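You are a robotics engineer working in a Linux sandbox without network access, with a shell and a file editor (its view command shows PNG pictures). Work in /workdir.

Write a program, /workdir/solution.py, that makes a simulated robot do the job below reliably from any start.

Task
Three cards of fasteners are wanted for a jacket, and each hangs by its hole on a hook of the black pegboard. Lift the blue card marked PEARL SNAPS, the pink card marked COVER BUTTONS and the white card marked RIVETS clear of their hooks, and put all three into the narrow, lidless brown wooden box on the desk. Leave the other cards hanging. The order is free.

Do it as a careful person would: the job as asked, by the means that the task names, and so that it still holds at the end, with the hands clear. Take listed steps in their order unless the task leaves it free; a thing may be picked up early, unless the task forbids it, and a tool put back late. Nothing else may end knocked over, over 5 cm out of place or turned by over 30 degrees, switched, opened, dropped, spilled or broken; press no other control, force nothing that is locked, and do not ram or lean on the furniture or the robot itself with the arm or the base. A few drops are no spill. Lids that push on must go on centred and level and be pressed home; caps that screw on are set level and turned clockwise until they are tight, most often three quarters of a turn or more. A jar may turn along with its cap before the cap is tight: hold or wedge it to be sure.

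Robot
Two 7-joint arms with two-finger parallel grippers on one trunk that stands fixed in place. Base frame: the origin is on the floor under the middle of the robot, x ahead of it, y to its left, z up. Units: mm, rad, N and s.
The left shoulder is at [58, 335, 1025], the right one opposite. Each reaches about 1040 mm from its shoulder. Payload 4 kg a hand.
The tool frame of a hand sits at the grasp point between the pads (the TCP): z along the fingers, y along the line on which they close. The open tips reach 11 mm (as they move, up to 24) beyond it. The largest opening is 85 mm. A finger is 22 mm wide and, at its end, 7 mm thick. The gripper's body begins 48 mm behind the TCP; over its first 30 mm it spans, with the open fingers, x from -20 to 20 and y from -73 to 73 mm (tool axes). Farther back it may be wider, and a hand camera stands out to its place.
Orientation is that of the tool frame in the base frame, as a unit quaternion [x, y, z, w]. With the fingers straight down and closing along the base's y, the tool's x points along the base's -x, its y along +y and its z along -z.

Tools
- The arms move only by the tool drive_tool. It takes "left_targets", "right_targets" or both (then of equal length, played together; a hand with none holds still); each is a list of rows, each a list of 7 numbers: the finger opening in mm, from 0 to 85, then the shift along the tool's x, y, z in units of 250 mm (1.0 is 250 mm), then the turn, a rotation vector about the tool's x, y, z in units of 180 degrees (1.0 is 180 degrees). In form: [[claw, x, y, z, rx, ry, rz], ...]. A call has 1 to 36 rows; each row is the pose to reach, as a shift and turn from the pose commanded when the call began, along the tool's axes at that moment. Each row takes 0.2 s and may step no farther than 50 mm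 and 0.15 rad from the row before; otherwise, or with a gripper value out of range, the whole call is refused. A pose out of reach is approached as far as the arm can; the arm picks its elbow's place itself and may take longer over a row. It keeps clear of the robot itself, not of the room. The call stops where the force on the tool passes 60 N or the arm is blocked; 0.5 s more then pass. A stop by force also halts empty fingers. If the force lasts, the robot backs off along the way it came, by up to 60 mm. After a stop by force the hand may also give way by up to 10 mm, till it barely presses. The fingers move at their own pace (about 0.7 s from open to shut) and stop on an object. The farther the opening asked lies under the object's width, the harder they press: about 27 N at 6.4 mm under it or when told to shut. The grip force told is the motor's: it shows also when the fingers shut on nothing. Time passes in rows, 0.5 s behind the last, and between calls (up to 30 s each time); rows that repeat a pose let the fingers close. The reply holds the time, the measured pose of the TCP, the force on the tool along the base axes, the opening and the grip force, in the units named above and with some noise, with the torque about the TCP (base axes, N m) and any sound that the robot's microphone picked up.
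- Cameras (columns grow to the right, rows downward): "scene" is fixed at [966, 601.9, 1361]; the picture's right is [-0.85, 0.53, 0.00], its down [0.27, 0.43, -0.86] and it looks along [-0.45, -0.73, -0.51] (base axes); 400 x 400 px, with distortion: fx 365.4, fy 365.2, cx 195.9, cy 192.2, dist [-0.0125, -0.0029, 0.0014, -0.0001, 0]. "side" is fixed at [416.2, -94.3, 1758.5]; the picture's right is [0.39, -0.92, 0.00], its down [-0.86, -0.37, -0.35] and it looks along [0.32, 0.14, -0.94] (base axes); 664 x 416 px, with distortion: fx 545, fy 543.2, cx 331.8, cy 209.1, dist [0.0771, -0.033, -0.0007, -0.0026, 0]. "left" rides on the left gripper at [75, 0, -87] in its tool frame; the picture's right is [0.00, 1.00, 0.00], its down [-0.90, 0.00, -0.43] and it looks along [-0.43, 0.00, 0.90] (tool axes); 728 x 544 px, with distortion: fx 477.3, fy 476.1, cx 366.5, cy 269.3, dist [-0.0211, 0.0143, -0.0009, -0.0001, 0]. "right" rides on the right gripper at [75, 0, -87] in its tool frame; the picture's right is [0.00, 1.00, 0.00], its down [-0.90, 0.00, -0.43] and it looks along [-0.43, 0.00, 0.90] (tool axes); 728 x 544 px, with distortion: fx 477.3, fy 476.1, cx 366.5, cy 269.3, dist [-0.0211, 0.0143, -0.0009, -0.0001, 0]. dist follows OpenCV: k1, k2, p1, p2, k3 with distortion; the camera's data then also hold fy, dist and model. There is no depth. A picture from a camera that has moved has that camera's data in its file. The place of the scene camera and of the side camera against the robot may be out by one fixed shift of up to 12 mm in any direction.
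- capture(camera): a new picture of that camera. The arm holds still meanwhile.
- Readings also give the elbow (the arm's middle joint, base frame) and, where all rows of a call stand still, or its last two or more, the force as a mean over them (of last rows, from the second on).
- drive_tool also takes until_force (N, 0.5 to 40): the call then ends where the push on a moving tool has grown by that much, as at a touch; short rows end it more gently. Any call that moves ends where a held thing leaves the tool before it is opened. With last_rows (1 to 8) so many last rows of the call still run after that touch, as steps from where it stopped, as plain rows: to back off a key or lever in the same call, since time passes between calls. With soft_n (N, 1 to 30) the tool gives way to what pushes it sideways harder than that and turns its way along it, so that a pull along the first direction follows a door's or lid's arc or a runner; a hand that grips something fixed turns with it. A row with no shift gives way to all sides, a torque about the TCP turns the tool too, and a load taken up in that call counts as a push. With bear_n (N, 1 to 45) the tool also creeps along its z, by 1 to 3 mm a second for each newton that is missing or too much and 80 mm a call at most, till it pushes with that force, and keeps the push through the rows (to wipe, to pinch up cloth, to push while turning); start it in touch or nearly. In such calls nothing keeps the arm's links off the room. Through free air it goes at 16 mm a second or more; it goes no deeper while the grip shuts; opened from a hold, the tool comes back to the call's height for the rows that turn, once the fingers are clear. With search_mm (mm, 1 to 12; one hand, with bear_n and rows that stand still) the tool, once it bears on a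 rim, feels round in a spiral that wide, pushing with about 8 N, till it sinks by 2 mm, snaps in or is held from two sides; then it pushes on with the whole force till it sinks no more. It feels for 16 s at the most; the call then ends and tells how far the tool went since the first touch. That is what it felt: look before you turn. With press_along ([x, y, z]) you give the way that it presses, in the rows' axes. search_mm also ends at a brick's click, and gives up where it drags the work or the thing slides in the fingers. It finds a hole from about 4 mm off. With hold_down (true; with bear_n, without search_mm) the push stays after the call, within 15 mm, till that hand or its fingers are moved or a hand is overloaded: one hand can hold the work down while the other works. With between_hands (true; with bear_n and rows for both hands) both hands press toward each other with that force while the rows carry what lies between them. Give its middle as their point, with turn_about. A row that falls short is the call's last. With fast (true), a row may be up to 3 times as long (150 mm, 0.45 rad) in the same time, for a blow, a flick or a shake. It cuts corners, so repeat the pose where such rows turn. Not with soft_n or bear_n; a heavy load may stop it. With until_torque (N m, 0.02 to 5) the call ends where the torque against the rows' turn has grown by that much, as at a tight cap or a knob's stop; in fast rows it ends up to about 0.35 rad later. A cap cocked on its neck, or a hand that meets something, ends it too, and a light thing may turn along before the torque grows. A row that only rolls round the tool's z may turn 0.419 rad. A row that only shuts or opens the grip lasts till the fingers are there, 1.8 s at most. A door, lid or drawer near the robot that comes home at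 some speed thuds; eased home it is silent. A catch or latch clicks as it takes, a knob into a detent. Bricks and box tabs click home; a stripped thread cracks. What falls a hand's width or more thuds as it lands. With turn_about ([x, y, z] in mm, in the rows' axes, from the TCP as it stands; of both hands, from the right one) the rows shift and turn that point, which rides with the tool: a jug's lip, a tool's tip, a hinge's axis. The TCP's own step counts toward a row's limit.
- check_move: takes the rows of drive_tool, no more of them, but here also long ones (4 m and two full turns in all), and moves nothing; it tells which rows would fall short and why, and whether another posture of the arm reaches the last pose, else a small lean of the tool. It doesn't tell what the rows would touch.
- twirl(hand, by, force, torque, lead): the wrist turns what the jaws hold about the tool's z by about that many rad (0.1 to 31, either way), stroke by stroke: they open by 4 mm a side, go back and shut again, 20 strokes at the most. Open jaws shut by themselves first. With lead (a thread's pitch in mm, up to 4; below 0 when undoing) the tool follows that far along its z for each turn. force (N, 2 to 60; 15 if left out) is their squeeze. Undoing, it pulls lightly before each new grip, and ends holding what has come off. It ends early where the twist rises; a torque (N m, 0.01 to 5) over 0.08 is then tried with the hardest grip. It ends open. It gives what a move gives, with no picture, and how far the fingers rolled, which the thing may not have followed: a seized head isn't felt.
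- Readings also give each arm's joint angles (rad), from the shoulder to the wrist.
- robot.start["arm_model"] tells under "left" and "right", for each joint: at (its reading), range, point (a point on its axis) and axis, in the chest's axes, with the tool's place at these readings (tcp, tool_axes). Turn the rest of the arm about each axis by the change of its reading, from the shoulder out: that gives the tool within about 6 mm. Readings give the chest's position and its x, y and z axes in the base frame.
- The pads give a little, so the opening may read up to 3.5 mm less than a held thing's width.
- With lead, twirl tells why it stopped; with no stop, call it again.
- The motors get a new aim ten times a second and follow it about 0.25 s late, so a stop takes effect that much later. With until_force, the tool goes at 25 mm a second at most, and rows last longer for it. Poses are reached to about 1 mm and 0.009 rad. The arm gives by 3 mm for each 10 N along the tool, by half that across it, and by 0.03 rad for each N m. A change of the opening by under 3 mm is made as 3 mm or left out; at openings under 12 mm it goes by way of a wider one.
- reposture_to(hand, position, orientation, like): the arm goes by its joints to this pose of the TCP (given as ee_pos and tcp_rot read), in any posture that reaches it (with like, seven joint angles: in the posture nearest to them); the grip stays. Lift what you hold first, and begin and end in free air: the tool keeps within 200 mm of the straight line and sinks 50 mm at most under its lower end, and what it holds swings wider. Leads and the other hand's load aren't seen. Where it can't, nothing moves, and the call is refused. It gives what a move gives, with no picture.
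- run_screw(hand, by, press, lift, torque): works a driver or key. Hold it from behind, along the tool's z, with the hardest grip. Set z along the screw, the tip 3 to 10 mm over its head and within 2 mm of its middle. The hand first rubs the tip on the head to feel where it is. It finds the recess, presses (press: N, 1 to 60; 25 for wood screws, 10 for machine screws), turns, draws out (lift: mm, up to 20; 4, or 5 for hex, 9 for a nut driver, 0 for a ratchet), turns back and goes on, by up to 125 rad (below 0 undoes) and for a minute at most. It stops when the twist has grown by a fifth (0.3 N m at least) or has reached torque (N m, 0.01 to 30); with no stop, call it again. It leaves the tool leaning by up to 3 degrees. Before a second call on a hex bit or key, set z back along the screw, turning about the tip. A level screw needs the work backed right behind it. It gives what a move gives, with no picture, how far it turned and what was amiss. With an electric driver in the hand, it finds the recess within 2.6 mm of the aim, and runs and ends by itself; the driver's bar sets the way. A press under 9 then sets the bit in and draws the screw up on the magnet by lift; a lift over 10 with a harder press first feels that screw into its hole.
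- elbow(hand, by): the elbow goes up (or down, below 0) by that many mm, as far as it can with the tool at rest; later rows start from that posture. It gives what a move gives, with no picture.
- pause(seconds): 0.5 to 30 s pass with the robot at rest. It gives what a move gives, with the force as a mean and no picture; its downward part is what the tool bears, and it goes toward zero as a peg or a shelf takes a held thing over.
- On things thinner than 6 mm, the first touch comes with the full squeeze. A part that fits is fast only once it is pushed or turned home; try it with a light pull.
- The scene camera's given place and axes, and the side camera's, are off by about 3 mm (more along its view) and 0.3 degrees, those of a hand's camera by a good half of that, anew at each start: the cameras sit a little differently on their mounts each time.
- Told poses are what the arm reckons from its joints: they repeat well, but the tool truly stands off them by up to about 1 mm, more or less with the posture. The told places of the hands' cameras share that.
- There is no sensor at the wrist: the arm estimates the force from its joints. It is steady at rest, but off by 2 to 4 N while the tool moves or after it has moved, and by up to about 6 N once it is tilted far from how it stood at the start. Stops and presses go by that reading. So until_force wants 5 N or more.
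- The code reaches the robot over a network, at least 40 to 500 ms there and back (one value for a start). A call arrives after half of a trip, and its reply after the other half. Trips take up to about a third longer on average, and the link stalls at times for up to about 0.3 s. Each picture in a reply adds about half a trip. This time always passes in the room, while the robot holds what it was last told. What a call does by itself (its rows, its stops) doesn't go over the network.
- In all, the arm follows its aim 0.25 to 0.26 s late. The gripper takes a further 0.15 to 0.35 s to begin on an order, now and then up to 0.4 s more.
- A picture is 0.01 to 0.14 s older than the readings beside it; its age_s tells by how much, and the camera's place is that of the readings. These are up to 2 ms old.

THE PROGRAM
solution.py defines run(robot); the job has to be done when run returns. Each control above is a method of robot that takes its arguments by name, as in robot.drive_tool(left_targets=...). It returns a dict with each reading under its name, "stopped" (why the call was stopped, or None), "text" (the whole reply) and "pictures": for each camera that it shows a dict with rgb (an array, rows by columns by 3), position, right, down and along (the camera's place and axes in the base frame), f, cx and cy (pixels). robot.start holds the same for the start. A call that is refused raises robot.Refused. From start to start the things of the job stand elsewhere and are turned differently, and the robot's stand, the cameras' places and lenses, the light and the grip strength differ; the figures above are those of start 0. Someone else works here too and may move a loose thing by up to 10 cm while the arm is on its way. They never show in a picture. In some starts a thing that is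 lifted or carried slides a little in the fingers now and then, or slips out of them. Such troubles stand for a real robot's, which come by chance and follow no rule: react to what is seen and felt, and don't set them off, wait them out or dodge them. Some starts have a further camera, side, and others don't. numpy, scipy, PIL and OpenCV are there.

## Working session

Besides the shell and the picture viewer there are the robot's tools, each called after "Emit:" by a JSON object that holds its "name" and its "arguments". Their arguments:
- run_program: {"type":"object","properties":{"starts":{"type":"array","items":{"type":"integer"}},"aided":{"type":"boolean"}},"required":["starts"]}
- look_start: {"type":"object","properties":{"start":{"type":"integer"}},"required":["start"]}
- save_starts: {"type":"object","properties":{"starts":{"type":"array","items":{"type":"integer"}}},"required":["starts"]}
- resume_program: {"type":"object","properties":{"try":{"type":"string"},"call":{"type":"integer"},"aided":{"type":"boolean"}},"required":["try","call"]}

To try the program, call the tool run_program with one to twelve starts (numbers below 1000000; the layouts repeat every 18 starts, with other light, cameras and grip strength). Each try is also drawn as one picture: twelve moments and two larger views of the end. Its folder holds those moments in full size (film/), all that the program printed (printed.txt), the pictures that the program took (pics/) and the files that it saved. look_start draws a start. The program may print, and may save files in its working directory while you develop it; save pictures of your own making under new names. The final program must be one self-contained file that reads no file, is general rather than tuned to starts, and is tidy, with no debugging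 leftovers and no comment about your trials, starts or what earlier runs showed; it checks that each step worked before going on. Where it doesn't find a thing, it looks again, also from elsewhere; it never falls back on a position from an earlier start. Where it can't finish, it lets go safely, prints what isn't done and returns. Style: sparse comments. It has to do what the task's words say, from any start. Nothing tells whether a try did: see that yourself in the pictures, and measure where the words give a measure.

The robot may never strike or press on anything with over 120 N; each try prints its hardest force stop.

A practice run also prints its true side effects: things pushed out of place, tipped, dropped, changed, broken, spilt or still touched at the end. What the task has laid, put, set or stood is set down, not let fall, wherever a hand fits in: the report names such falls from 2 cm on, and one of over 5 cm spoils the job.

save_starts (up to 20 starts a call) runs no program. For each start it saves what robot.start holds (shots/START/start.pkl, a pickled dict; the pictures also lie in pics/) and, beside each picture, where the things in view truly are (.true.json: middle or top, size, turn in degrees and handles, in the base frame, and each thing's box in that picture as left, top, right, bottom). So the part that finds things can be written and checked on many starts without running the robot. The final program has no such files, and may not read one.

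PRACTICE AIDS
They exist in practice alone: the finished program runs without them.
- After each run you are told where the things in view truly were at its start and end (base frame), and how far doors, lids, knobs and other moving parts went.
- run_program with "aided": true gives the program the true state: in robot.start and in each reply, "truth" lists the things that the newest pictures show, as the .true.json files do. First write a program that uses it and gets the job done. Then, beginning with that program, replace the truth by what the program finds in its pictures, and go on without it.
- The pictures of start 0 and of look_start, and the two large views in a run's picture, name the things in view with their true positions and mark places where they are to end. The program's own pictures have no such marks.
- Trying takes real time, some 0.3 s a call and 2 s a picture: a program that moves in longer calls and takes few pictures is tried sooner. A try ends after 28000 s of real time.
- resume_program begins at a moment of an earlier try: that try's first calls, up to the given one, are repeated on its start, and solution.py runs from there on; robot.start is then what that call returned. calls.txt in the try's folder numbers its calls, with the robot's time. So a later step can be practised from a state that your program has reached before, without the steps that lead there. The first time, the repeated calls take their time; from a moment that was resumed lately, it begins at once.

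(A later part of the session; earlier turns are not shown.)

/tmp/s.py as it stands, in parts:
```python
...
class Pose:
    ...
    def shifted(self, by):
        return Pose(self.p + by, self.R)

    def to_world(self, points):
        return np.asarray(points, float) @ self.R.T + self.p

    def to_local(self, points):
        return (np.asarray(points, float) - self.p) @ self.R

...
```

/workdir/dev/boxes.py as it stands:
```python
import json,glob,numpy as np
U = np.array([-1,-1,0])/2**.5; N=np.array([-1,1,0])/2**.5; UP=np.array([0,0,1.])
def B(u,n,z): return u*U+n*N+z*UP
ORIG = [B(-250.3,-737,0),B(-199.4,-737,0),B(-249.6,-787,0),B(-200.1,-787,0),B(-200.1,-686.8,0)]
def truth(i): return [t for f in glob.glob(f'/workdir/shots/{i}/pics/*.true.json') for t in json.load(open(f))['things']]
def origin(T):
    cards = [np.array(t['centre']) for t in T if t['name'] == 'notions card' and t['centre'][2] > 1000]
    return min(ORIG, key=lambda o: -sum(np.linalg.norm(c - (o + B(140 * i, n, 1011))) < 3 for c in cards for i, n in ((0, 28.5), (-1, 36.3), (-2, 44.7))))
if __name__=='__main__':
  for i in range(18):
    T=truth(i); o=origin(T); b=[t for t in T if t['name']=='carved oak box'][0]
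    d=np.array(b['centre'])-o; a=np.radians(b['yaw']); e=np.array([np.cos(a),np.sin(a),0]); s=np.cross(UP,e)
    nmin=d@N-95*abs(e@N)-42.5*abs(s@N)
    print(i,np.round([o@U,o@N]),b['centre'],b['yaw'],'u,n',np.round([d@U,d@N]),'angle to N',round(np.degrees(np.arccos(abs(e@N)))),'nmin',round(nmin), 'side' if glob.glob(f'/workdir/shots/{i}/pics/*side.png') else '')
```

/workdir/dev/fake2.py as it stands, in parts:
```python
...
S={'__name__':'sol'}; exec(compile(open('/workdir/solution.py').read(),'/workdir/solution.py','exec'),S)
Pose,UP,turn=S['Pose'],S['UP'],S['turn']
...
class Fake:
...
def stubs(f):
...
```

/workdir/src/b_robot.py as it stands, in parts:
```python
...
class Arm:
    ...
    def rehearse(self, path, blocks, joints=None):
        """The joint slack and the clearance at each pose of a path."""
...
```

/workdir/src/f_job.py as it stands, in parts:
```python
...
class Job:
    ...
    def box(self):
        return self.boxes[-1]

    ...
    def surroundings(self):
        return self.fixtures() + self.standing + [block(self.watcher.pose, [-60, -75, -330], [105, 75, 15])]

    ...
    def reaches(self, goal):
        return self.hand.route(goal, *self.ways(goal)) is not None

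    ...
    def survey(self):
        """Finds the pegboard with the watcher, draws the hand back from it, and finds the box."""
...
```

```bash
cd /workdir/dev && cat drops.py && cat > t9.py <<'E'
from fake2 import *
block,axes,CARD,BOX,unit=S['block'],S['axes'],S['CARD'],S['BOX'],S['unit']
S['trace']=lambda *a:None
for i,u,n in ((1,-384,269),(16,-354,266),(1,-390,67),(9,-268,100)):
    f=Fake(i); stubs(f); job=S['Job'](f); job.survey(); job.hand.opening=20
    b=f.board.to_local(f.box.p)
    top=Pose(f.board.to_world([b[0],760,280]),axes(UP,U)); edge=-190-b[0]
    job.standing=[block(top,[-2000,-2000,0],[edge-40,280-402,140])]
    blocks=[block(top,[-2000,-2000,-500],[edge,2000,0]),block(f.box,-BOX,BOX)]+job.surroundings()
    p=f.board.to_world([u,761.5,n]); away=unit((p-job.hand.shoulder)*[1,1,0])
    print(i,u,n,p,'dist',np.linalg.norm(p-job.hand.shoulder),job.hand.shoulder,'away',away@f.board.R, 'watcher',f.board.to_local(job.watcher.pose.p))
    for lean in (0,.3,.6,1,1.4):
      for yaw in (0,-40,40):
        row=[]
        for roll in (180,135,225,90,270,0):
            R=axes(turn(UP,yaw)@away*lean-UP,turn(UP,roll)@away)
            t=Pose(p+14*UP-R[:,2]*S['tip_reach'](0),R)
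            rs=[list(job.hand.rehearse([t],[k]))[0] for k in blocks]
            rs2=list(job.hand.rehearse([t.shifted(130*UP)],blocks))[0]
            row.append(f"{rs[0][0]:5.2f}/{min(r[1] for r in rs):4.0f}#{np.argmin([r[1] for r in rs])}|{rs2[0]:5.2f}/{rs2[1]:4.0f}")
        print('  ',lean,yaw,*row,sep='  ')
E
python3 t9.py
```

```text
from data import *
def cases():
    """(run, title, true card, true box, pictures) for each practice drop"""
    for run in sorted(glob.glob('/workdir/runs/02[45]_*')):
        s=int(run.split('start')[1]); fs=pics(run.split('/')[-1]); T=[json.loads(l) for l in open(run+'/truth.jsonl')]
        assert len(fs)==len(T)
        side=''.join(f.split('_')[-1][0] for f in fs); known=[]; k=0
        ends=[m.end() for m in re.finditer('lrlr(?=rr|$)',side)]
        for title,e in zip(WANTED,ends[-3:]):
            cs=[t for t in T[e-1]['truth']+T[e-2]['truth']+T[e-3]['truth'] if t['name']=='notions card' and t['centre'][2]<845]
            new=[t for t in cs if all(np.linalg.norm(np.array(t['centre'])-q)>3 for q in known)]
            if not new: continue
            known.append(np.array(new[0]['centre']))
            b=[t for t in T[e-1]['truth'] if 'oak' in t['name']][0]
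            yield s,title,new[0],Pose(np.array(b['centre'])+[0,0,.5],turn(UP,b['yaw'])),fs[e-4:e]
if __name__=='__main__':
  for s,title,t,box,fs in cases():
    o=[]
    for f in fs[:2]:
        v=view(f); c=np.nanmedian(v.flatten(Pose(np.array(t['centre']),np.eye(3)),(14,14),2).reshape(-1,3),axis=0)
        w=np.nanmedian(v.flatten(Pose(trueboard(s).to_world([-480,760,250]),np.eye(3)),(50,50),5).reshape(-1,3),axis=0)
        o+=[f'{c[0]/c[1]:.2f} {c[2]/c[1]:.2f} {c[1]:.2f} (wood {w[0]/w[1]:.2f} {w[2]/w[1]:.2f} {w[1]:.2f})']
    print(s,WANTED[title].ljust(5),t['centre'][2],' | '.join(o))
1 -384 269 [743.5  81.6 761.5] dist 840.1488099753435 [  59.9 -329.9 1024.7] away [-1.   0.  -0.2] watcher [-416.9 1192.1  557.6]
    0  0  -1.00/-100#0|-1.00/-100  -1.00/-100#0|-1.00/-100  -1.00/-100#0|-1.00/-100  -1.00/-100#0|-1.00/-100  -1.00/-100#0|-1.00/-100  -1.00/-100#0|-1.00/-100
    0  -40  -1.00/-100#0|-1.00/-100  -1.00/-100#0|-1.00/-100  -1.00/-100#0|-1.00/-100  -1.00/-100#0|-1.00/-100  -1.00/-100#0|-1.00/-100  -1.00/-100#0|-1.00/-100
    0  40  -1.00/-100#0|-1.00/-100  -1.00/-100#0|-1.00/-100  -1.00/-100#0|-1.00/-100  -1.00/-100#0|-1.00/-100  -1.00/-100#0|-1.00/-100  -1.00/-100#0|-1.00/-100
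    0.3  0   0.01/   1#1|-0.06/  84   0.28/   1#1|-0.06/  85   0.28/  11#0|-0.06/  90   0.28/  11#0|-0.06/  85   0.28/  11#0|-0.06/  85   0.28/   1#1|-0.06/  84
    0.3  -40  -1.00/-100#0|-1.00/-100  -1.00/-100#0|-1.00/-100  -1.00/-100#0|-1.00/-100  -1.00/-100#0|-1.00/-100  -1.00/-100#0|-1.00/-100  -1.00/-100#0|-1.00/-100
    0.3  40  -1.00/-100#0|-1.00/-100  -1.00/-100#0|-1.00/-100  -1.00/-100#0|-1.00/-100  -1.00/-100#0|-1.00/-100  -1.00/-100#0|-1.00/-100  -1.00/-100#0|-1.00/-100
    0.6  0   0.24/  -6#1| 0.11/  83   0.38/  -8#1| 0.64/  75   0.38/   6#1| 0.57/  86   0.38/   8#0| 0.64/  82   0.38/   8#0| 0.64/  82   0.38/  -6#1| 0.64/  83
    0.6  -40   0.41/   7#0| 0.23/  67   0.51/ -22#6| 0.37/  52   0.14/   8#0| 0.32/  66   0.51/ -23#6| 0.37/  67   0.51/   7#0| 0.37/  84   0.51/   7#0| 0.37/  67
    0.6  40   0.16/ -15#1| 0.04/  60   0.39/ -22#1| 0.37/  60   0.51/  -8#1| 0.37/  60   0.51/ -10#1| 0.37/  60   0.51/ -10#1| 0.37/  60   0.51/ -15#1| 0.37/  60
    1  0   0.09/ -13#1| 0.17/  81   0.09/ -19#1| 0.17/  51   0.09/ -16#1| 0.14/  75   0.09/   5#0| 0.17/  78   0.09/   5#0| 0.17/  79   0.09/ -13#1| 0.17/  81
    1  -40   0.75/ -14#6| 0.56/  42   0.75/ -44#6| 0.71/  16   0.18/ -14#6|-0.08/  43   0.75/ -43#6| 0.71/  42   0.24/ -14#6| 0.50/  59   0.75/ -14#6| 0.71/  42
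    1  40   0.50/ -28#1| 0.32/  32  -0.04/ -36#1| 0.14/  32   0.50/ -42#1| 0.66/  32   0.46/ -25#1| 0.66/  32   0.50/ -25#1| 0.66/  32   0.50/ -28#1| 0.66/  32
    1.4  0   0.21/ -19#1| 0.14/  62   0.21/ -14#1| 0.14/  35   0.21/ -14#1| 0.14/  69   0.21/  -6#1| 0.14/  62   0.21/  -1#1| 0.14/  76   0.21/ -19#1| 0.14/  71
    1.4  -40   0.81/ -39#6| 0.78/  28   0.81/ -53#6| 0.85/  -7   0.48/ -39#6| 0.22/  32   0.81/ -53#6| 0.85/  27  -0.03/ -39#6| 0.11/  42   0.81/ -39#6| 0.85/  28
    1.4  40   0.51/ -40#1| 0.58/  16   0.40/ -39#1| 0.06/  16   0.51/ -42#1| 0.58/  16  -0.07/ -30#1| 0.27/  16   0.51/ -30#1| 0.58/  16   0.51/ -40#1| 0.58/  16
16 -354 266 [760.4  94.3 761.5] dist 859.9630445123175 [  60.1 -329.9 1024.7] away [-1.   0.  -0.2] watcher [-375.5 1190.7  556.8]
    0  0  -1.00/-100#0|-1.00/-100  -1.00/-100#0|-1.00/-100  -1.00/-100#0|-1.00/-100  -1.00/-100#0|-1.00/-100  -1.00/-100#0|-1.00/-100  -1.00/-100#0|-1.00/-100
    0  -40  -1.00/-100#0|-1.00/-100  -1.00/-100#0|-1.00/-100  -1.00/-100#0|-1.00/-100  -1.00/-100#0|-1.00/-100  -1.00/-100#0|-1.00/-100  -1.00/-100#0|-1.00/-100
    0  40  -1.00/-100#0|-1.00/-100  -1.00/-100#0|-1.00/-100  -1.00/-100#0|-1.00/-100  -1.00/-100#0|-1.00/-100  -1.00/-100#0|-1.00/-100  -1.00/-100#0|-1.00/-100
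    0.3  0  -0.04/   4#1|-1.00/-100   0.02/  -7#1|-1.00/-100   0.02/  11#0|-1.00/-100   0.02/  -4#1|-1.00/-100   0.02/  -4#1|-1.00/-100   0.02/   4#1|-1.00/-100
    0.3  -40  -1.00/-100#0|-1.00/-100  -1.00/-100#0|-1.00/-100  -1.00/-100#0|-1.00/-100  -1.00/-100#0|-1.00/-100  -1.00/-100#0|-1.00/-100  -1.00/-100#0|-1.00/-100
    0.3  40  -1.00/-100#0|-1.00/-100  -1.00/-100#0|-1.00/-100  -1.00/-100#0|-1.00/-100  -1.00/-100#0|-1.00/-100  -1.00/-100#0|-1.00/-100  -1.00/-100#0|-1.00/-100
    0.6  0   0.18/  -7#1| 0.08/  84   0.44/ -19#1| 0.57/  77   0.44/   6#1| 0.57/  83   0.44/ -18#1| 0.57/  81   0.44/ -18#1| 0.57/  81   0.44/  -7#1| 0.57/  84
    0.6  -40   0.32/   7#0| 0.14/  68   0.36/ -21#6| 0.17/  53   0.22/   8#0| 0.17/  68   0.36/ -19#6| 0.17/  67   0.36/   3#1| 0.17/  84   0.36/   7#0| 0.17/  68
    0.6  40   0.13/ -18#1| 0.02/  57   0.36/ -22#1| 0.17/  57   0.36/  -8#1| 0.17/  57   0.36/ -20#1| 0.17/  57   0.36/ -20#1| 0.17/  57   0.36/ -18#1| 0.17/  57
    1  0   0.07/ -18#1| 0.20/  82   0.07/ -30#1| 0.20/  53   0.07/ -18#1| 0.20/  77   0.07/ -18#1| 0.20/  77  -0.07/ -18#1| 0.20/  77   0.07/ -18#1| 0.20/  82
    1  -40   0.65/ -11#6| 0.48/  44   0.65/ -41#6| 0.58/  17   0.09/ -11#6|-0.02/  45   0.65/ -40#6| 0.58/  42   0.33/ -11#6| 0.58/  60   0.65/ -11#6| 0.58/  44
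    1  40   0.51/ -34#1| 0.27/  28  -0.05/ -39#1| 0.19/  28   0.55/ -17#1| 0.58/  28   0.55/ -36#1| 0.58/  28   0.55/ -36#1| 0.58/  28   0.55/ -34#1| 0.58/  28
    1.4  0   0.25/ -24#1| 0.11/  71   0.25/ -35#1| 0.11/  37   0.25/ -21#1| 0.11/  72   0.25/ -22#1| 0.11/  63   0.25/ -22#1| 0.11/  72   0.25/ -24#1| 0.11/  73
    1.4  -40   0.76/ -38#6| 0.70/  31   0.76/ -50#6| 0.74/  -5   0.39/ -38#6| 0.14/  35   0.76/ -50#6| 0.74/  27  -0.06/ -38#6| 0.19/  44   0.76/ -38#6| 0.74/  31
    1.4  40   0.53/ -40#1| 0.54/  13   0.29/ -39#1|-0.02/  13   0.53/ -24#1| 0.61/  13   0.04/ -39#1| 0.35/  13   0.53/ -39#1| 0.61/  13   0.53/ -40#1| 0.61/  13
1 -390 67 [890.5 -57.  761.5] dist 913.0713217806141 [  59.9 -329.9 1024.7] away [-0.9  0.  -0.5] watcher [-416.9 1192.1  557.6]
    0  0  -1.00/-100#0|-1.00/-100  -1.00/-100#0|-1.00/-100  -1.00/-100#0|-1.00/-100  -1.00/-100#0|-1.00/-100  -1.00/-100#0|-1.00/-100  -1.00/-100#0|-1.00/-100
    0  -40  -1.00/-100#0|-1.00/-100  -1.00/-100#0|-1.00/-100  -1.00/-100#0|-1.00/-100  -1.00/-100#0|-1.00/-100  -1.00/-100#0|-1.00/-100  -1.00/-100#0|-1.00/-100
    0  40  -1.00/-100#0|-1.00/-100  -1.00/-100#0|-1.00/-100  -1.00/-100#0|-1.00/-100  -1.00/-100#0|-1.00/-100  -1.00/-100#0|-1.00/-100  -1.00/-100#0|-1.00/-100
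    0.3  0  -1.00/-100#0|-1.00/-100  -1.00/-100#0|-1.00/-100  -1.00/-100#0|-1.00/-100  -1.00/-100#0|-1.00/-100  -1.00/-100#0|-1.00/-100  -1.00/-100#0|-1.00/-100
    0.3  -40  -1.00/-100#0|-1.00/-100  -1.00/-100#0|-1.00/-100  -1.00/-100#0|-1.00/-100  -1.00/-100#0|-1.00/-100  -1.00/-100#0|-1.00/-100  -1.00/-100#0|-1.00/-100
    0.3  40  -1.00/-100#0|-1.00/-100  -1.00/-100#0|-1.00/-100  -1.00/-100#0|-1.00/-100  -1.00/-100#0|-1.00/-100  -1.00/-100#0|-1.00/-100  -1.00/-100#0|-1.00/-100
    0.6  0   0.03/ -15#2|-0.03/ -15   0.30/ -15#4| 0.08/  -5   0.30/ -14#2| 0.08/ -14   0.30/ -12#4| 0.08/  -4   0.30/ -39#2| 0.08/ -39   0.30/ -15#2| 0.08/ -15
    0.6  -40  -1.00/-100#0|-1.00/-100  -1.00/-100#0|-1.00/-100  -1.00/-100#0|-1.00/-100  -1.00/-100#0|-1.00/-100  -1.00/-100#0|-1.00/-100  -1.00/-100#0|-1.00/-100
    0.6  40  -1.00/-100#0|-1.00/-100  -1.00/-100#0|-1.00/-100  -1.00/-100#0|-1.00/-100  -1.00/-100#0|-1.00/-100  -1.00/-100#0|-1.00/-100  -1.00/-100#0|-1.00/-100
    1  0   0.12/ -43#1| 0.24/  -7   0.12/ -18#1| 0.33/  -0   0.12/ -18#1| 0.33/  -1   0.12/  -2#1| 0.33/   6   0.12/ -28#2| 0.33/ -28   0.12/ -12#1| 0.33/  -7
    1  -40   0.23/ -22#1| 0.12/   7   0.23/ -17#1| 0.12/   7   0.04/   4#0| 0.12/  11   0.23/   3#0| 0.12/  11   0.23/   3#0| 0.12/  11   0.23/  -0#1| 0.12/   7
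    1  40   0.23/ -83#2| 0.11/ -94   0.17/ -83#2| 0.12/ -94   0.23/ -83#2| 0.12/ -94   0.23/ -83#2| 0.12/ -94   0.23/ -93#2| 0.12/ -94   0.23/ -88#2| 0.12/ -94
    1.4  0   0.13/ -43#1| 0.07/  -2   0.13/ -34#1| 0.07/   0   0.13/ -17#1| 0.07/  -2   0.13/  -8#1| 0.07/   7   0.13/ -22#2| 0.07/ -22   0.13/ -27#1| 0.07/  -2
    1.4  -40   0.41/ -38#1| 0.39/   8   0.41/ -24#1| 0.39/   7   0.12/  -4#1|-0.07/  12   0.41/  -5#1| 0.39/  11   0.21/  -1#1| 0.39/  11   0.41/ -17#1| 0.39/   8
    1.4  40   0.41/ -91#2| 0.32/ -91   0.00/ -91#2| 0.06/ -91   0.41/ -91#2| 0.39/ -91   0.33/ -91#2| 0.39/ -91   0.41/ -96#2| 0.39/ -96   0.41/ -94#2| 0.39/ -94
9 -268 100 [ 816.8 -154.8  761.5] dist 820.1586734667108 [  60.1 -330.2 1024.8] away [-0.8  0.  -0.5] watcher [-416.1 1192.2  607.3]
    0  0  -1.00/-100#0|-1.00/-100  -1.00/-100#0|-1.00/-100  -1.00/-100#0|-1.00/-100  -1.00/-100#0|-1.00/-100  -1.00/-100#0|-1.00/-100  -1.00/-100#0|-1.00/-100
    0  -40  -1.00/-100#0|-1.00/-100  -1.00/-100#0|-1.00/-100  -1.00/-100#0|-1.00/-100  -1.00/-100#0|-1.00/-100  -1.00/-100#0|-1.00/-100  -1.00/-100#0|-1.00/-100
    0  40  -1.00/-100#0|-1.00/-100  -1.00/-100#0|-1.00/-100  -1.00/-100#0|-1.00/-100  -1.00/-100#0|-1.00/-100  -1.00/-100#0|-1.00/-100  -1.00/-100#0|-1.00/-100
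    0.3  0   0.04/  12#2|-0.01/  12   0.46/   5#4| 0.23/  10   0.46/   7#4| 0.23/   6   0.46/   8#4| 0.23/  13   0.46/ -24#4| 0.23/ -12   0.46/   6#2| 0.23/  -5
    0.3  -40   0.12/  11#0|-1.00/-100   0.24/  13#0|-1.00/-100   0.24/  10#4|-1.00/-100   0.24/  11#0|-1.00/-100   0.24/  -7#4|-1.00/-100   0.24/  11#0|-1.00/-100
    0.3  40  -0.03/ -44#5|-1.00/-100   0.24/ -44#5|-1.00/-100   0.24/ -44#5|-1.00/-100   0.24/ -44#5|-1.00/-100   0.24/ -44#5|-1.00/-100   0.24/ -44#5|-1.00/-100
    0.6  0   0.31/  11#0| 0.15/  24   0.33/   7#0| 0.58/  30   0.33/   7#0| 0.54/  22   0.33/   8#0| 0.58/  33   0.33/  -6#4| 0.58/   2   0.33/  11#0| 0.58/   0
    0.6  -40   0.49/  -8#1| 0.29/  33   0.65/  -2#1| 0.52/  35   0.06/   8#0| 0.25/  33   0.65/   7#0| 0.52/  34   0.65/   7#0| 0.52/  28   0.65/  -8#1| 0.52/  33
    0.6  40   0.19/ -33#3| 0.06/ -57   0.36/ -33#3| 0.49/ -57   0.64/ -33#3| 0.52/ -57   0.64/ -33#3| 0.52/ -57   0.64/ -45#2| 0.52/ -57   0.64/ -38#2| 0.52/ -57
    1  0   0.12/   9#0| 0.14/  31   0.12/   3#0| 0.14/  34   0.12/   3#0|-0.02/  30   0.12/   5#0| 0.14/  35   0.12/   5#0| 0.14/  15   0.12/   9#0| 0.14/  26
    1  -40   0.74/ -21#1| 0.64/  36   0.74/ -10#1| 0.82/  37   0.27/   4#0|-0.00/  36   0.74/ -15#1| 0.82/  37   0.15/  -5#1| 0.42/  37   0.74/ -21#1| 0.82/  36
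    1  40   0.46/ -29#2| 0.38/ -66   0.05/ -29#2| 0.09/ -66   0.46/ -29#2| 0.61/ -66   0.37/ -29#2| 0.61/ -66   0.46/ -50#2| 0.61/ -66   0.46/ -46#2| 0.61/ -66
    1.4  0   0.17/   8#0| 0.17/  31   0.17/   1#0| 0.17/  35   0.17/   1#0| 0.17/  31   0.17/   3#0| 0.17/  36   0.17/   3#0| 0.17/  22   0.17/   8#0| 0.17/  31
    1.4  -40   0.82/ -19#1| 0.85/  38   0.82/ -18#1| 0.87/  38   0.56/  -4#1| 0.29/  38   0.82/ -30#1| 0.87/  39   0.06/ -21#1| 0.04/  39   0.82/ -19#1| 0.87/  38
    1.4  40   0.49/ -34#2| 0.55/ -52   0.49/ -34#2| 0.14/ -52   0.49/ -34#2| 0.55/ -52  -0.00/ -34#2| 0.19/ -52   0.49/ -52#2| 0.55/ -52   0.49/ -51#2| 0.55/ -52
```

```bash
cd /workdir && ls runs | tail -32 && grep -h -E "HACK|TRUE " runs/02[2-9]*/log.txt | cut -c1-110 | head -70
```

```text
017_start108
017_start111
017_start113
017_start114
018_start120
018_start121
021_start1000
021_start1001
021_start1002
021_start1003
021_start1004
021_start1005
021_start1006
021_start1007
021_start1008
021_start1009
021_start1010
021_start1011
022_start1000
023_start500
023_start501
023_start502
023_start504
023_start505
023_start507
024_start500
025_start501
025_start502
025_start505
025_start506
025_start511
025_start514
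  10 HACK drop at [-274.44  -30.66  199.75] box [-266.41 -266.32  237.72]
  11 TRUE PEARL SNAPS [-263.39 -240.82  268.74] {'name': 'notions card', 'centre': [691.0, -38.0, 819.0], 'siz
  11 TRUE PEARL SNAPS [-270.9  -266.82  234.03] {'name': 'carved oak box', 'centre': [721.0, -57.0, 793.0], 's
  14 HACK drop at [ -94.04 -110.92  215.64] box [-125.09 -266.81  239.69]
  15 TRUE COVER BUTTONS [-121.86 -241.31  270.69] {'name': 'notions card', 'centre': [691.0, -38.0, 819.0], 's
  15 TRUE COVER BUTTONS [-129.6  -267.31  236.04] {'name': 'carved oak box', 'centre': [721.0, -57.0, 793.0], 
  15 TRUE COVER BUTTONS [-104.08 -232.31  156.86] {'name': 'notions card', 'centre': [759.0, -131.0, 828.0], '
  22 HACK drop at [ 15.38  66.59 250.36] box [  16.45 -267.23  239.63]
  22 TRUE RIVETS [  19.9  -242.73  270.61] {'name': 'notions card', 'centre': [691.0, -38.0, 818.0], 'size': [
  22 TRUE RIVETS [  11.91 -267.73  236.01] {'name': 'carved oak box', 'centre': [721.0, -57.0, 793.0], 'size':
  22 TRUE RIVETS [  36.87 -232.73  155.24] {'name': 'notions card', 'centre': [760.0, -132.0, 828.0], 'size': 
  22 TRUE RIVETS [  32.14 -229.73  191.34] {'name': 'notions card', 'centre': [738.0, -103.0, 831.0], 'size': 
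  10 HACK drop at [-290.37 -110.81  227.05] box [-300.27 -266.43  178.7 ]
  10 TRUE PEARL SNAPS [-354.63 -260.93  242.33] {'name': 'notions card', 'centre': [741.0, 42.0, 799.0], 'size
  10 TRUE PEARL SNAPS [-298.51 -266.93  179.62] {'name': 'carved oak box', 'centre': [746.0, -42.0, 793.0], 's
  13 HACK drop at [-147.3  -144.13  196.06] box [-159.02 -267.12  177.49]
  14 TRUE COVER BUTTONS [-219.97 -265.62  252.82] {'name': 'notions card', 'centre': [738.0, 55.0, 795.0], 'si
  14 TRUE COVER BUTTONS [-157.25 -267.62  178.4 ] {'name': 'carved oak box', 'centre': [746.0, -42.0, 793.0], 
  14 TRUE COVER BUTTONS [-160.87 -259.62  150.83] {'name': 'notions card', 'centre': [768.0, -59.0, 801.0], 's
  17 HACK drop at [ -13.6  -162.33  179.99] box [ -19.85 -267.54  178.07]
  18 TRUE RIVETS [ -81.06 -266.04  253.19] {'name': 'notions card', 'centre': [738.0, 55.0, 795.0], 'size': [7
  18 TRUE RIVETS [ -18.08 -268.04  178.99] {'name': 'carved oak box', 'centre': [746.0, -42.0, 793.0], 'size':
  18 TRUE RIVETS [ -22.31 -260.04  152.12] {'name': 'notions card', 'centre': [768.0, -58.0, 801.0], 'size': [
  18 TRUE RIVETS [  -6.77 -261.04  173.34] {'name': 'notions card', 'centre': [742.0, -54.0, 800.0], 'size': [
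  13 HACK drop at [-264.51 -103.37  155.74] box [-281.03 -266.11  192.32]
  13 TRUE PEARL SNAPS [-304.28 -231.61  119.06] {'name': 'notions card', 'centre': [827.0, -43.0, 828.0], 'siz
  13 TRUE PEARL SNAPS [-283.44 -266.61  187.06] {'name': 'carved oak box', 'centre': [764.0, -10.0, 793.0], 's
  16 HACK drop at [-126.71  -41.96  303.64] box [-141.41 -266.83  192.51]
  17 TRUE COVER BUTTONS [-164.41 -232.33  119.17] {'name': 'notions card', 'centre': [827.0, -43.0, 828.0], 's
  17 TRUE COVER BUTTONS [-143.81 -267.33  187.24] {'name': 'carved oak box', 'centre': [764.0, -10.0, 793.0], 
  17 TRUE COVER BUTTONS [ -85.7  -299.33  330.6 ] {'name': 'notions card', 'centre': [621.0, 49.0, 761.0], 'si
  20 HACK drop at [   9.88 -113.83  251.18] box [  -3.66 -267.17  193.73]
  21 TRUE RIVETS [ -25.88 -232.67  120.15] {'name': 'notions card', 'centre': [827.0, -43.0, 828.0], 'size': [
  21 TRUE RIVETS [  -6.   -267.67  188.44] {'name': 'carved oak box', 'centre': [764.0, -10.0, 793.0], 'size':
  21 TRUE RIVETS [  50.58 -299.67  333.81] {'name': 'notions card', 'centre': [620.0, 50.0, 761.0], 'size': [7
  21 TRUE RIVETS [ -18.9  -296.67  342.36] {'name': 'notions card', 'centre': [662.0, 106.0, 764.0], 'size': [
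  16 HACK drop at [-267.96  -19.54  197.48] box [-262.79 -266.89  162.99]
  16 TRUE PEARL SNAPS [-344.92 -264.39   86.06] {'name': 'notions card', 'centre': [840.0, -70.0, 796.0], 'siz
  16 TRUE PEARL SNAPS [-267.4  -267.39  159.93] {'name': 'carved oak box', 'centre': [733.0, -74.0, 793.0], 's
  18 HACK drop at [-135.3   -21.45  166.5 ] box [-121.8  -267.49  167.7 ]
  19 TRUE COVER BUTTONS [-215.04 -299.99   87.74] {'name': 'notions card', 'centre': [850.0, -65.0, 761.0], 's
  19 TRUE COVER BUTTONS [-126.43 -267.99  164.67] {'name': 'carved oak box', 'centre': [733.0, -74.0, 793.0], 
  19 TRUE COVER BUTTONS [-245.45 -296.99   88.25] {'name': 'notions card', 'centre': [871.0, -43.0, 764.0], 's
  23 HACK drop at [ 19.04 -17.51 210.04] box [  17.75 -268.09  164.98]
  23 TRUE RIVETS [ -75.49 -300.59   85.03] {'name': 'notions card', 'centre': [850.0, -65.0, 761.0], 'size': [
  23 TRUE RIVETS [  13.12 -268.59  161.95] {'name': 'carved oak box', 'centre': [733.0, -74.0, 793.0], 'size':
  23 TRUE RIVETS [-105.9  -297.59   85.54] {'name': 'notions card', 'centre': [871.0, -43.0, 764.0], 'size': [
  23 TRUE RIVETS [  15.42 -242.59  132.98] {'name': 'notions card', 'centre': [752.0, -96.0, 819.0], 'size': [
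  11 HACK drop at [-294.29  -68.12  212.88] box [-283.99 -266.25  147.02]
  12 TRUE PEARL SNAPS [-332.66 -298.75  271.32] {'name': 'notions card', 'centre': [774.0, 51.0, 761.0], 'size
  12 TRUE PEARL SNAPS [-280.94 -266.75  146.2 ] {'name': 'carved oak box', 'centre': [826.0, -74.0, 793.0], 's
  14 HACK drop at [-145.26 -160.47  155.51] box [-145.39 -266.86  153.32]
  15 TRUE COVER BUTTONS [-194.93 -299.36  277.27] {'name': 'notions card', 'centre': [774.0, 51.0, 761.0], 'si
  15 TRUE COVER BUTTONS [-142.34 -267.36  152.52] {'name': 'carved oak box', 'centre': [826.0, -74.0, 793.0], 
  15 TRUE COVER BUTTONS [-159.32 -275.36  153.8 ] {'name': 'notions card', 'centre': [837.0, -61.0, 785.0], 's
  18 HACK drop at [  -4.83 -167.61  144.03] box [  -4.47 -267.35  149.2 ]
  19 TRUE RIVETS [ -53.58 -299.85  273.32] {'name': 'notions card', 'centre': [774.0, 51.0, 761.0], 'size': [7
  19 TRUE RIVETS [  -1.42 -267.85  148.39] {'name': 'carved oak box', 'centre': [826.0, -74.0, 793.0], 'size':
  19 TRUE RIVETS [ -18.4  -275.85  149.73] {'name': 'notions card', 'centre': [837.0, -61.0, 785.0], 'size': [
  19 TRUE RIVETS [ -12.03 -271.85  149.05] {'name': 'notions card', 'centre': [833.0, -66.0, 789.0], 'size': [
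  16 TRUE PEARL SNAPS [  -4.58 -270.41  143.86] {'name': 'carved oak box', 'centre': [729.0, -39.0, 793.0], 's
  19 HACK drop at [-154.35 -137.17  173.95] box [-149.59 -268.32  143.75]
  19 TRUE COVER BUTTONS [-150.1  -268.82  144.94] {'name': 'carved oak box', 'centre': [729.0, -39.0, 793.0], 
  19 TRUE COVER BUTTONS [-175.44 -244.82  137.46] {'name': 'notions card', 'centre': [752.0, -26.0, 817.0], 's
  22 HACK drop at [ -17.15 -101.77  220.94] box [  -7.47 -269.12  141.9 ]
  22 TRUE RIVETS [  -7.97 -269.62  143.08] {'name': 'carved oak box', 'centre': [729.0, -39.0, 793.0], 'size':
  22 TRUE RIVETS [ -33.38 -245.62  135.87] {'name': 'notions card', 'centre': [752.0, -26.0, 817.0], 'size': [
  22 TRUE RIVETS [  -2.24 -301.62  259.79] {'name': 'notions card', 'centre': [642.0, 39.0, 761.0], 'size': [7
  16 HACK drop at [-274.37  -47.24  229.07] box [-269.89 -266.48   88.99]
  17 TRUE PEARL SNAPS [-293.5  -298.98  221.98] {'name': 'notions card', 'centre': [712.0, -15.0, 761.0], 'siz
```

```bash
cd /workdir/dev && cat > t9.py <<'E'
from fake2 import *
block,axes,CARD,BOX,unit=S['block'],S['axes'],S['CARD'],S['BOX'],S['unit']
S['trace']=lambda *a:None
for i,u,n,e in ((1,-384,269,320),(16,-354,266,300),(9,-268,100,130)):
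    f=Fake(i); stubs(f); job=S['Job'](f); job.survey(); job.hand.opening=20
    b=f.board.to_local(f.box.p)
    top=Pose(f.board.to_world([b[0],760,280]),axes(UP,U)); edge=-190-b[0]
    job.standing=[block(top,[-2000,-2000,0],[edge-40,280-402,140])]
    blocks=[block(top,[-2000,-2000,-500],[edge,2000,0]),block(f.box,-BOX,BOX)]+job.surroundings()
    p=f.board.to_world([u,761.5,n]); away=unit((p-job.hand.shoulder)*[1,1,0])
    print(i,u,n,b,f.box.R[:,0]@f.board.R)
    for lean in (.3,.45,.6,.8):
      for yaw in (0,-20,-40):
        row=[]
        for roll in (180,135,225,90,270,0):
            R=axes(turn(UP,yaw)@away*lean-UP,turn(UP,roll)@away)
            path=[Pose(f.board.to_world([uu-12,761.5+14,nn])-R[:,2]*S['tip_reach'](0),R) for uu,nn in ((u,n),(u,e),(-202,e))]
            path.insert(0,path[0].shifted(130*UP))
            st=S['steps'](path[0],path,25,.3)
            rs=np.array([np.min(list(job.hand.rehearse(st,[k])),axis=0) for k in blocks])
            row.append(f"{rs[0,0]:5.2f}/{rs[:,1].min():4.0f}#{np.argmin(rs[:,1])}{'R' if job.reaches(path[0]) else ' '}")
        print('  ',lean,yaw,*row,sep='  ')
E
python3 t9.py
```

```text
1 -384 269 [-266.6  793.5  166.4] [ 0.5  0.  -0.9]
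    0.3  0  -1.00/-100#0   -1.00/-100#0   -1.00/-100#0   -1.00/-100#0   -1.00/-100#0   -1.00/-100#0 
    0.3  -20  -1.00/-100#0   -1.00/-100#0   -1.00/-100#0   -1.00/-100#0   -1.00/-100#0   -1.00/-100#0 
    0.3  -40  -1.00/-100#0   -1.00/-100#0   -1.00/-100#0   -1.00/-100#0   -1.00/-100#0   -1.00/-100#0 
    0.45  0   0.02/   2#6R   0.23/ -21#6R  -0.01/   9#0R   0.23/ -30#6R   0.23/   9#0R   0.23/   2#1R
    0.45  -20   0.08/ -11#6R   0.26/ -35#6R  -0.23/   2#6R   0.26/ -44#6R   0.26/  -6#6R   0.26/  -4#6R
    0.45  -40  -1.00/-100#0   -1.00/-100#0   -1.00/-100#0   -1.00/-100#0   -1.00/-100#0   -1.00/-100#0 
    0.6  0   0.10/  -3#6R   0.13/ -25#6R  -0.77/   6#1R   0.13/ -33#6R  -0.06/   7#6R   0.13/  -2#1R
    0.6  -20   0.23/ -25#6R   0.38/ -41#6R  -0.69/  -2#6R   0.38/ -50#6R  -0.00/ -13#6R   0.38/  -9#6R
    0.6  -40   0.19/ -27#6R   0.26/ -51#6R  -0.51/ -19#6R   0.26/ -62#6R   0.19/ -28#6R   0.26/ -19#6R
    0.8  0   0.14/  -6#6R   0.14/ -29#6R  -1.59/  -7#1R   0.14/ -36#6R  -0.93/   4#6R   0.14/  -5#1R
    0.8  -20   0.44/ -30#6R   0.44/ -47#6R  -1.15/ -15#6R   0.44/ -57#6R  -0.52/ -21#6R   0.44/ -15#6R
    0.8  -40   0.37/ -48#6R   0.50/ -58#6R  -0.81/ -36#6R   0.50/ -70#6R  -0.16/ -38#6R   0.50/ -36#6R
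16 -354 266 [-282.9  793.5  189.7] [-0.4  0.  -0.9]
    0.3  0  -1.00/-100#0   -1.00/-100#0   -1.00/-100#0   -1.00/-100#0   -1.00/-100#0   -1.00/-100#0 
    0.3  -20  -1.00/-100#0   -1.00/-100#0   -1.00/-100#0   -1.00/-100#0   -1.00/-100#0   -1.00/-100#0 
    0.3  -40  -1.00/-100#0   -1.00/-100#0   -1.00/-100#0   -1.00/-100#0   -1.00/-100#0   -1.00/-100#0 
    0.45  0  -0.02/ -17#1    0.14/ -16#1R   0.14/ -12#1R   0.14/ -10#6R   0.14/ -10#1R   0.14/ -17#1R
    0.45  -20  -0.00/ -13#1   -0.00/ -15#6   -0.00/ -10#1   -0.00/ -24#6   -0.00/  -5#1   -0.00/ -13#1 
    0.45  -40  -1.00/-100#0   -1.00/-100#0   -1.00/-100#0   -1.00/-100#0   -1.00/-100#0   -1.00/-100#0 
    0.6  0   0.07/ -17#1R   0.15/ -14#1R  -0.22/ -12#1R   0.15/ -13#1R   0.15/ -13#1R   0.15/ -17#1R
    0.6  -20   0.17/ -11#1R   0.38/ -21#6R  -0.40/  -9#1R   0.38/ -30#6R   0.28/  -5#1R   0.38/ -11#1R
    0.6  -40  -0.00/ -23#6   -0.00/ -31#6   -0.31/  -8#1   -0.00/ -42#6   -0.00/  -8#6   -0.00/  -7#1 
    0.8  0   0.12/ -20#1R   0.12/ -22#1R  -1.32/ -12#1R   0.12/ -16#6R  -0.65/ -16#1R   0.12/ -20#1R
    0.8  -20   0.39/ -10#1R   0.41/ -34#6R  -0.91/  -9#1R   0.41/ -37#6R  -0.28/  -2#1R   0.41/ -10#1R
    0.8  -40   0.28/ -31#6R   0.34/ -45#6R  -0.62/ -21#6R   0.34/ -50#6R   0.03/ -21#6R   0.34/ -21#6R
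9 -268 100 [-270.8  793.5  283.5] [0.5 0.  0.9]
    0.3  0  -0.02/  -1#1    0.12/   5#4R   0.12/  -5#4R   0.12/   8#4R   0.12/ -24#4    0.12/  -7#3 
    0.3  -20   0.00/  -5#1    0.02/  11#0    0.02/  -2#1    0.02/  11#0    0.02/ -15#4    0.02/  -7#5 
    0.3  -40  -1.00/-100#0   -1.00/-100#0   -1.00/-100#0   -1.00/-100#0   -1.00/-100#0   -1.00/-100#0 
    0.45  0   0.06/  -6#1R   0.40/   9#0R   0.38/   2#4R   0.40/   9#0R   0.40/ -16#4    0.40/  -6#1 
    0.45  -20   0.14/ -11#1R   0.45/   8#1R   0.14/  -0#1R   0.45/   9#0R   0.45/  -1#4    0.45/ -11#1R
    0.45  -40   0.12/ -14#1R   0.20/   6#1R   0.09/ -10#1R   0.20/   5#1R   0.20/   5#1R   0.20/ -14#1R
    0.6  0   0.15/  -4#1R   0.20/   7#0R   0.09/   7#0R   0.20/   8#0R   0.20/ -11#4    0.20/  -4#1 
    0.6  -20   0.30/ -13#1R   0.42/  -3#1R  -0.20/   1#1R   0.42/   7#0R   0.42/   7#0R   0.42/ -13#1R
    0.6  -40   0.27/ -20#1R   0.44/  -8#1R  -0.16/ -13#1R   0.44/   2#1R   0.44/   2#1R   0.44/ -20#1R
    0.8  0   0.11/  -6#1R   0.11/   5#0R  -0.95/   5#0R   0.11/   6#0R  -0.29/  -3#4R   0.11/  -6#1R
    0.8  -20   0.40/ -15#1R   0.40/ -17#1R  -0.70/   3#1R   0.40/   5#0R  -0.08/   5#0R   0.40/ -15#1R
    0.8  -40   0.45/ -25#1R   0.63/ -26#1R  -0.46/ -16#1R   0.63/  -4#1R   0.18/  -0#1R   0.63/ -25#1R
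```

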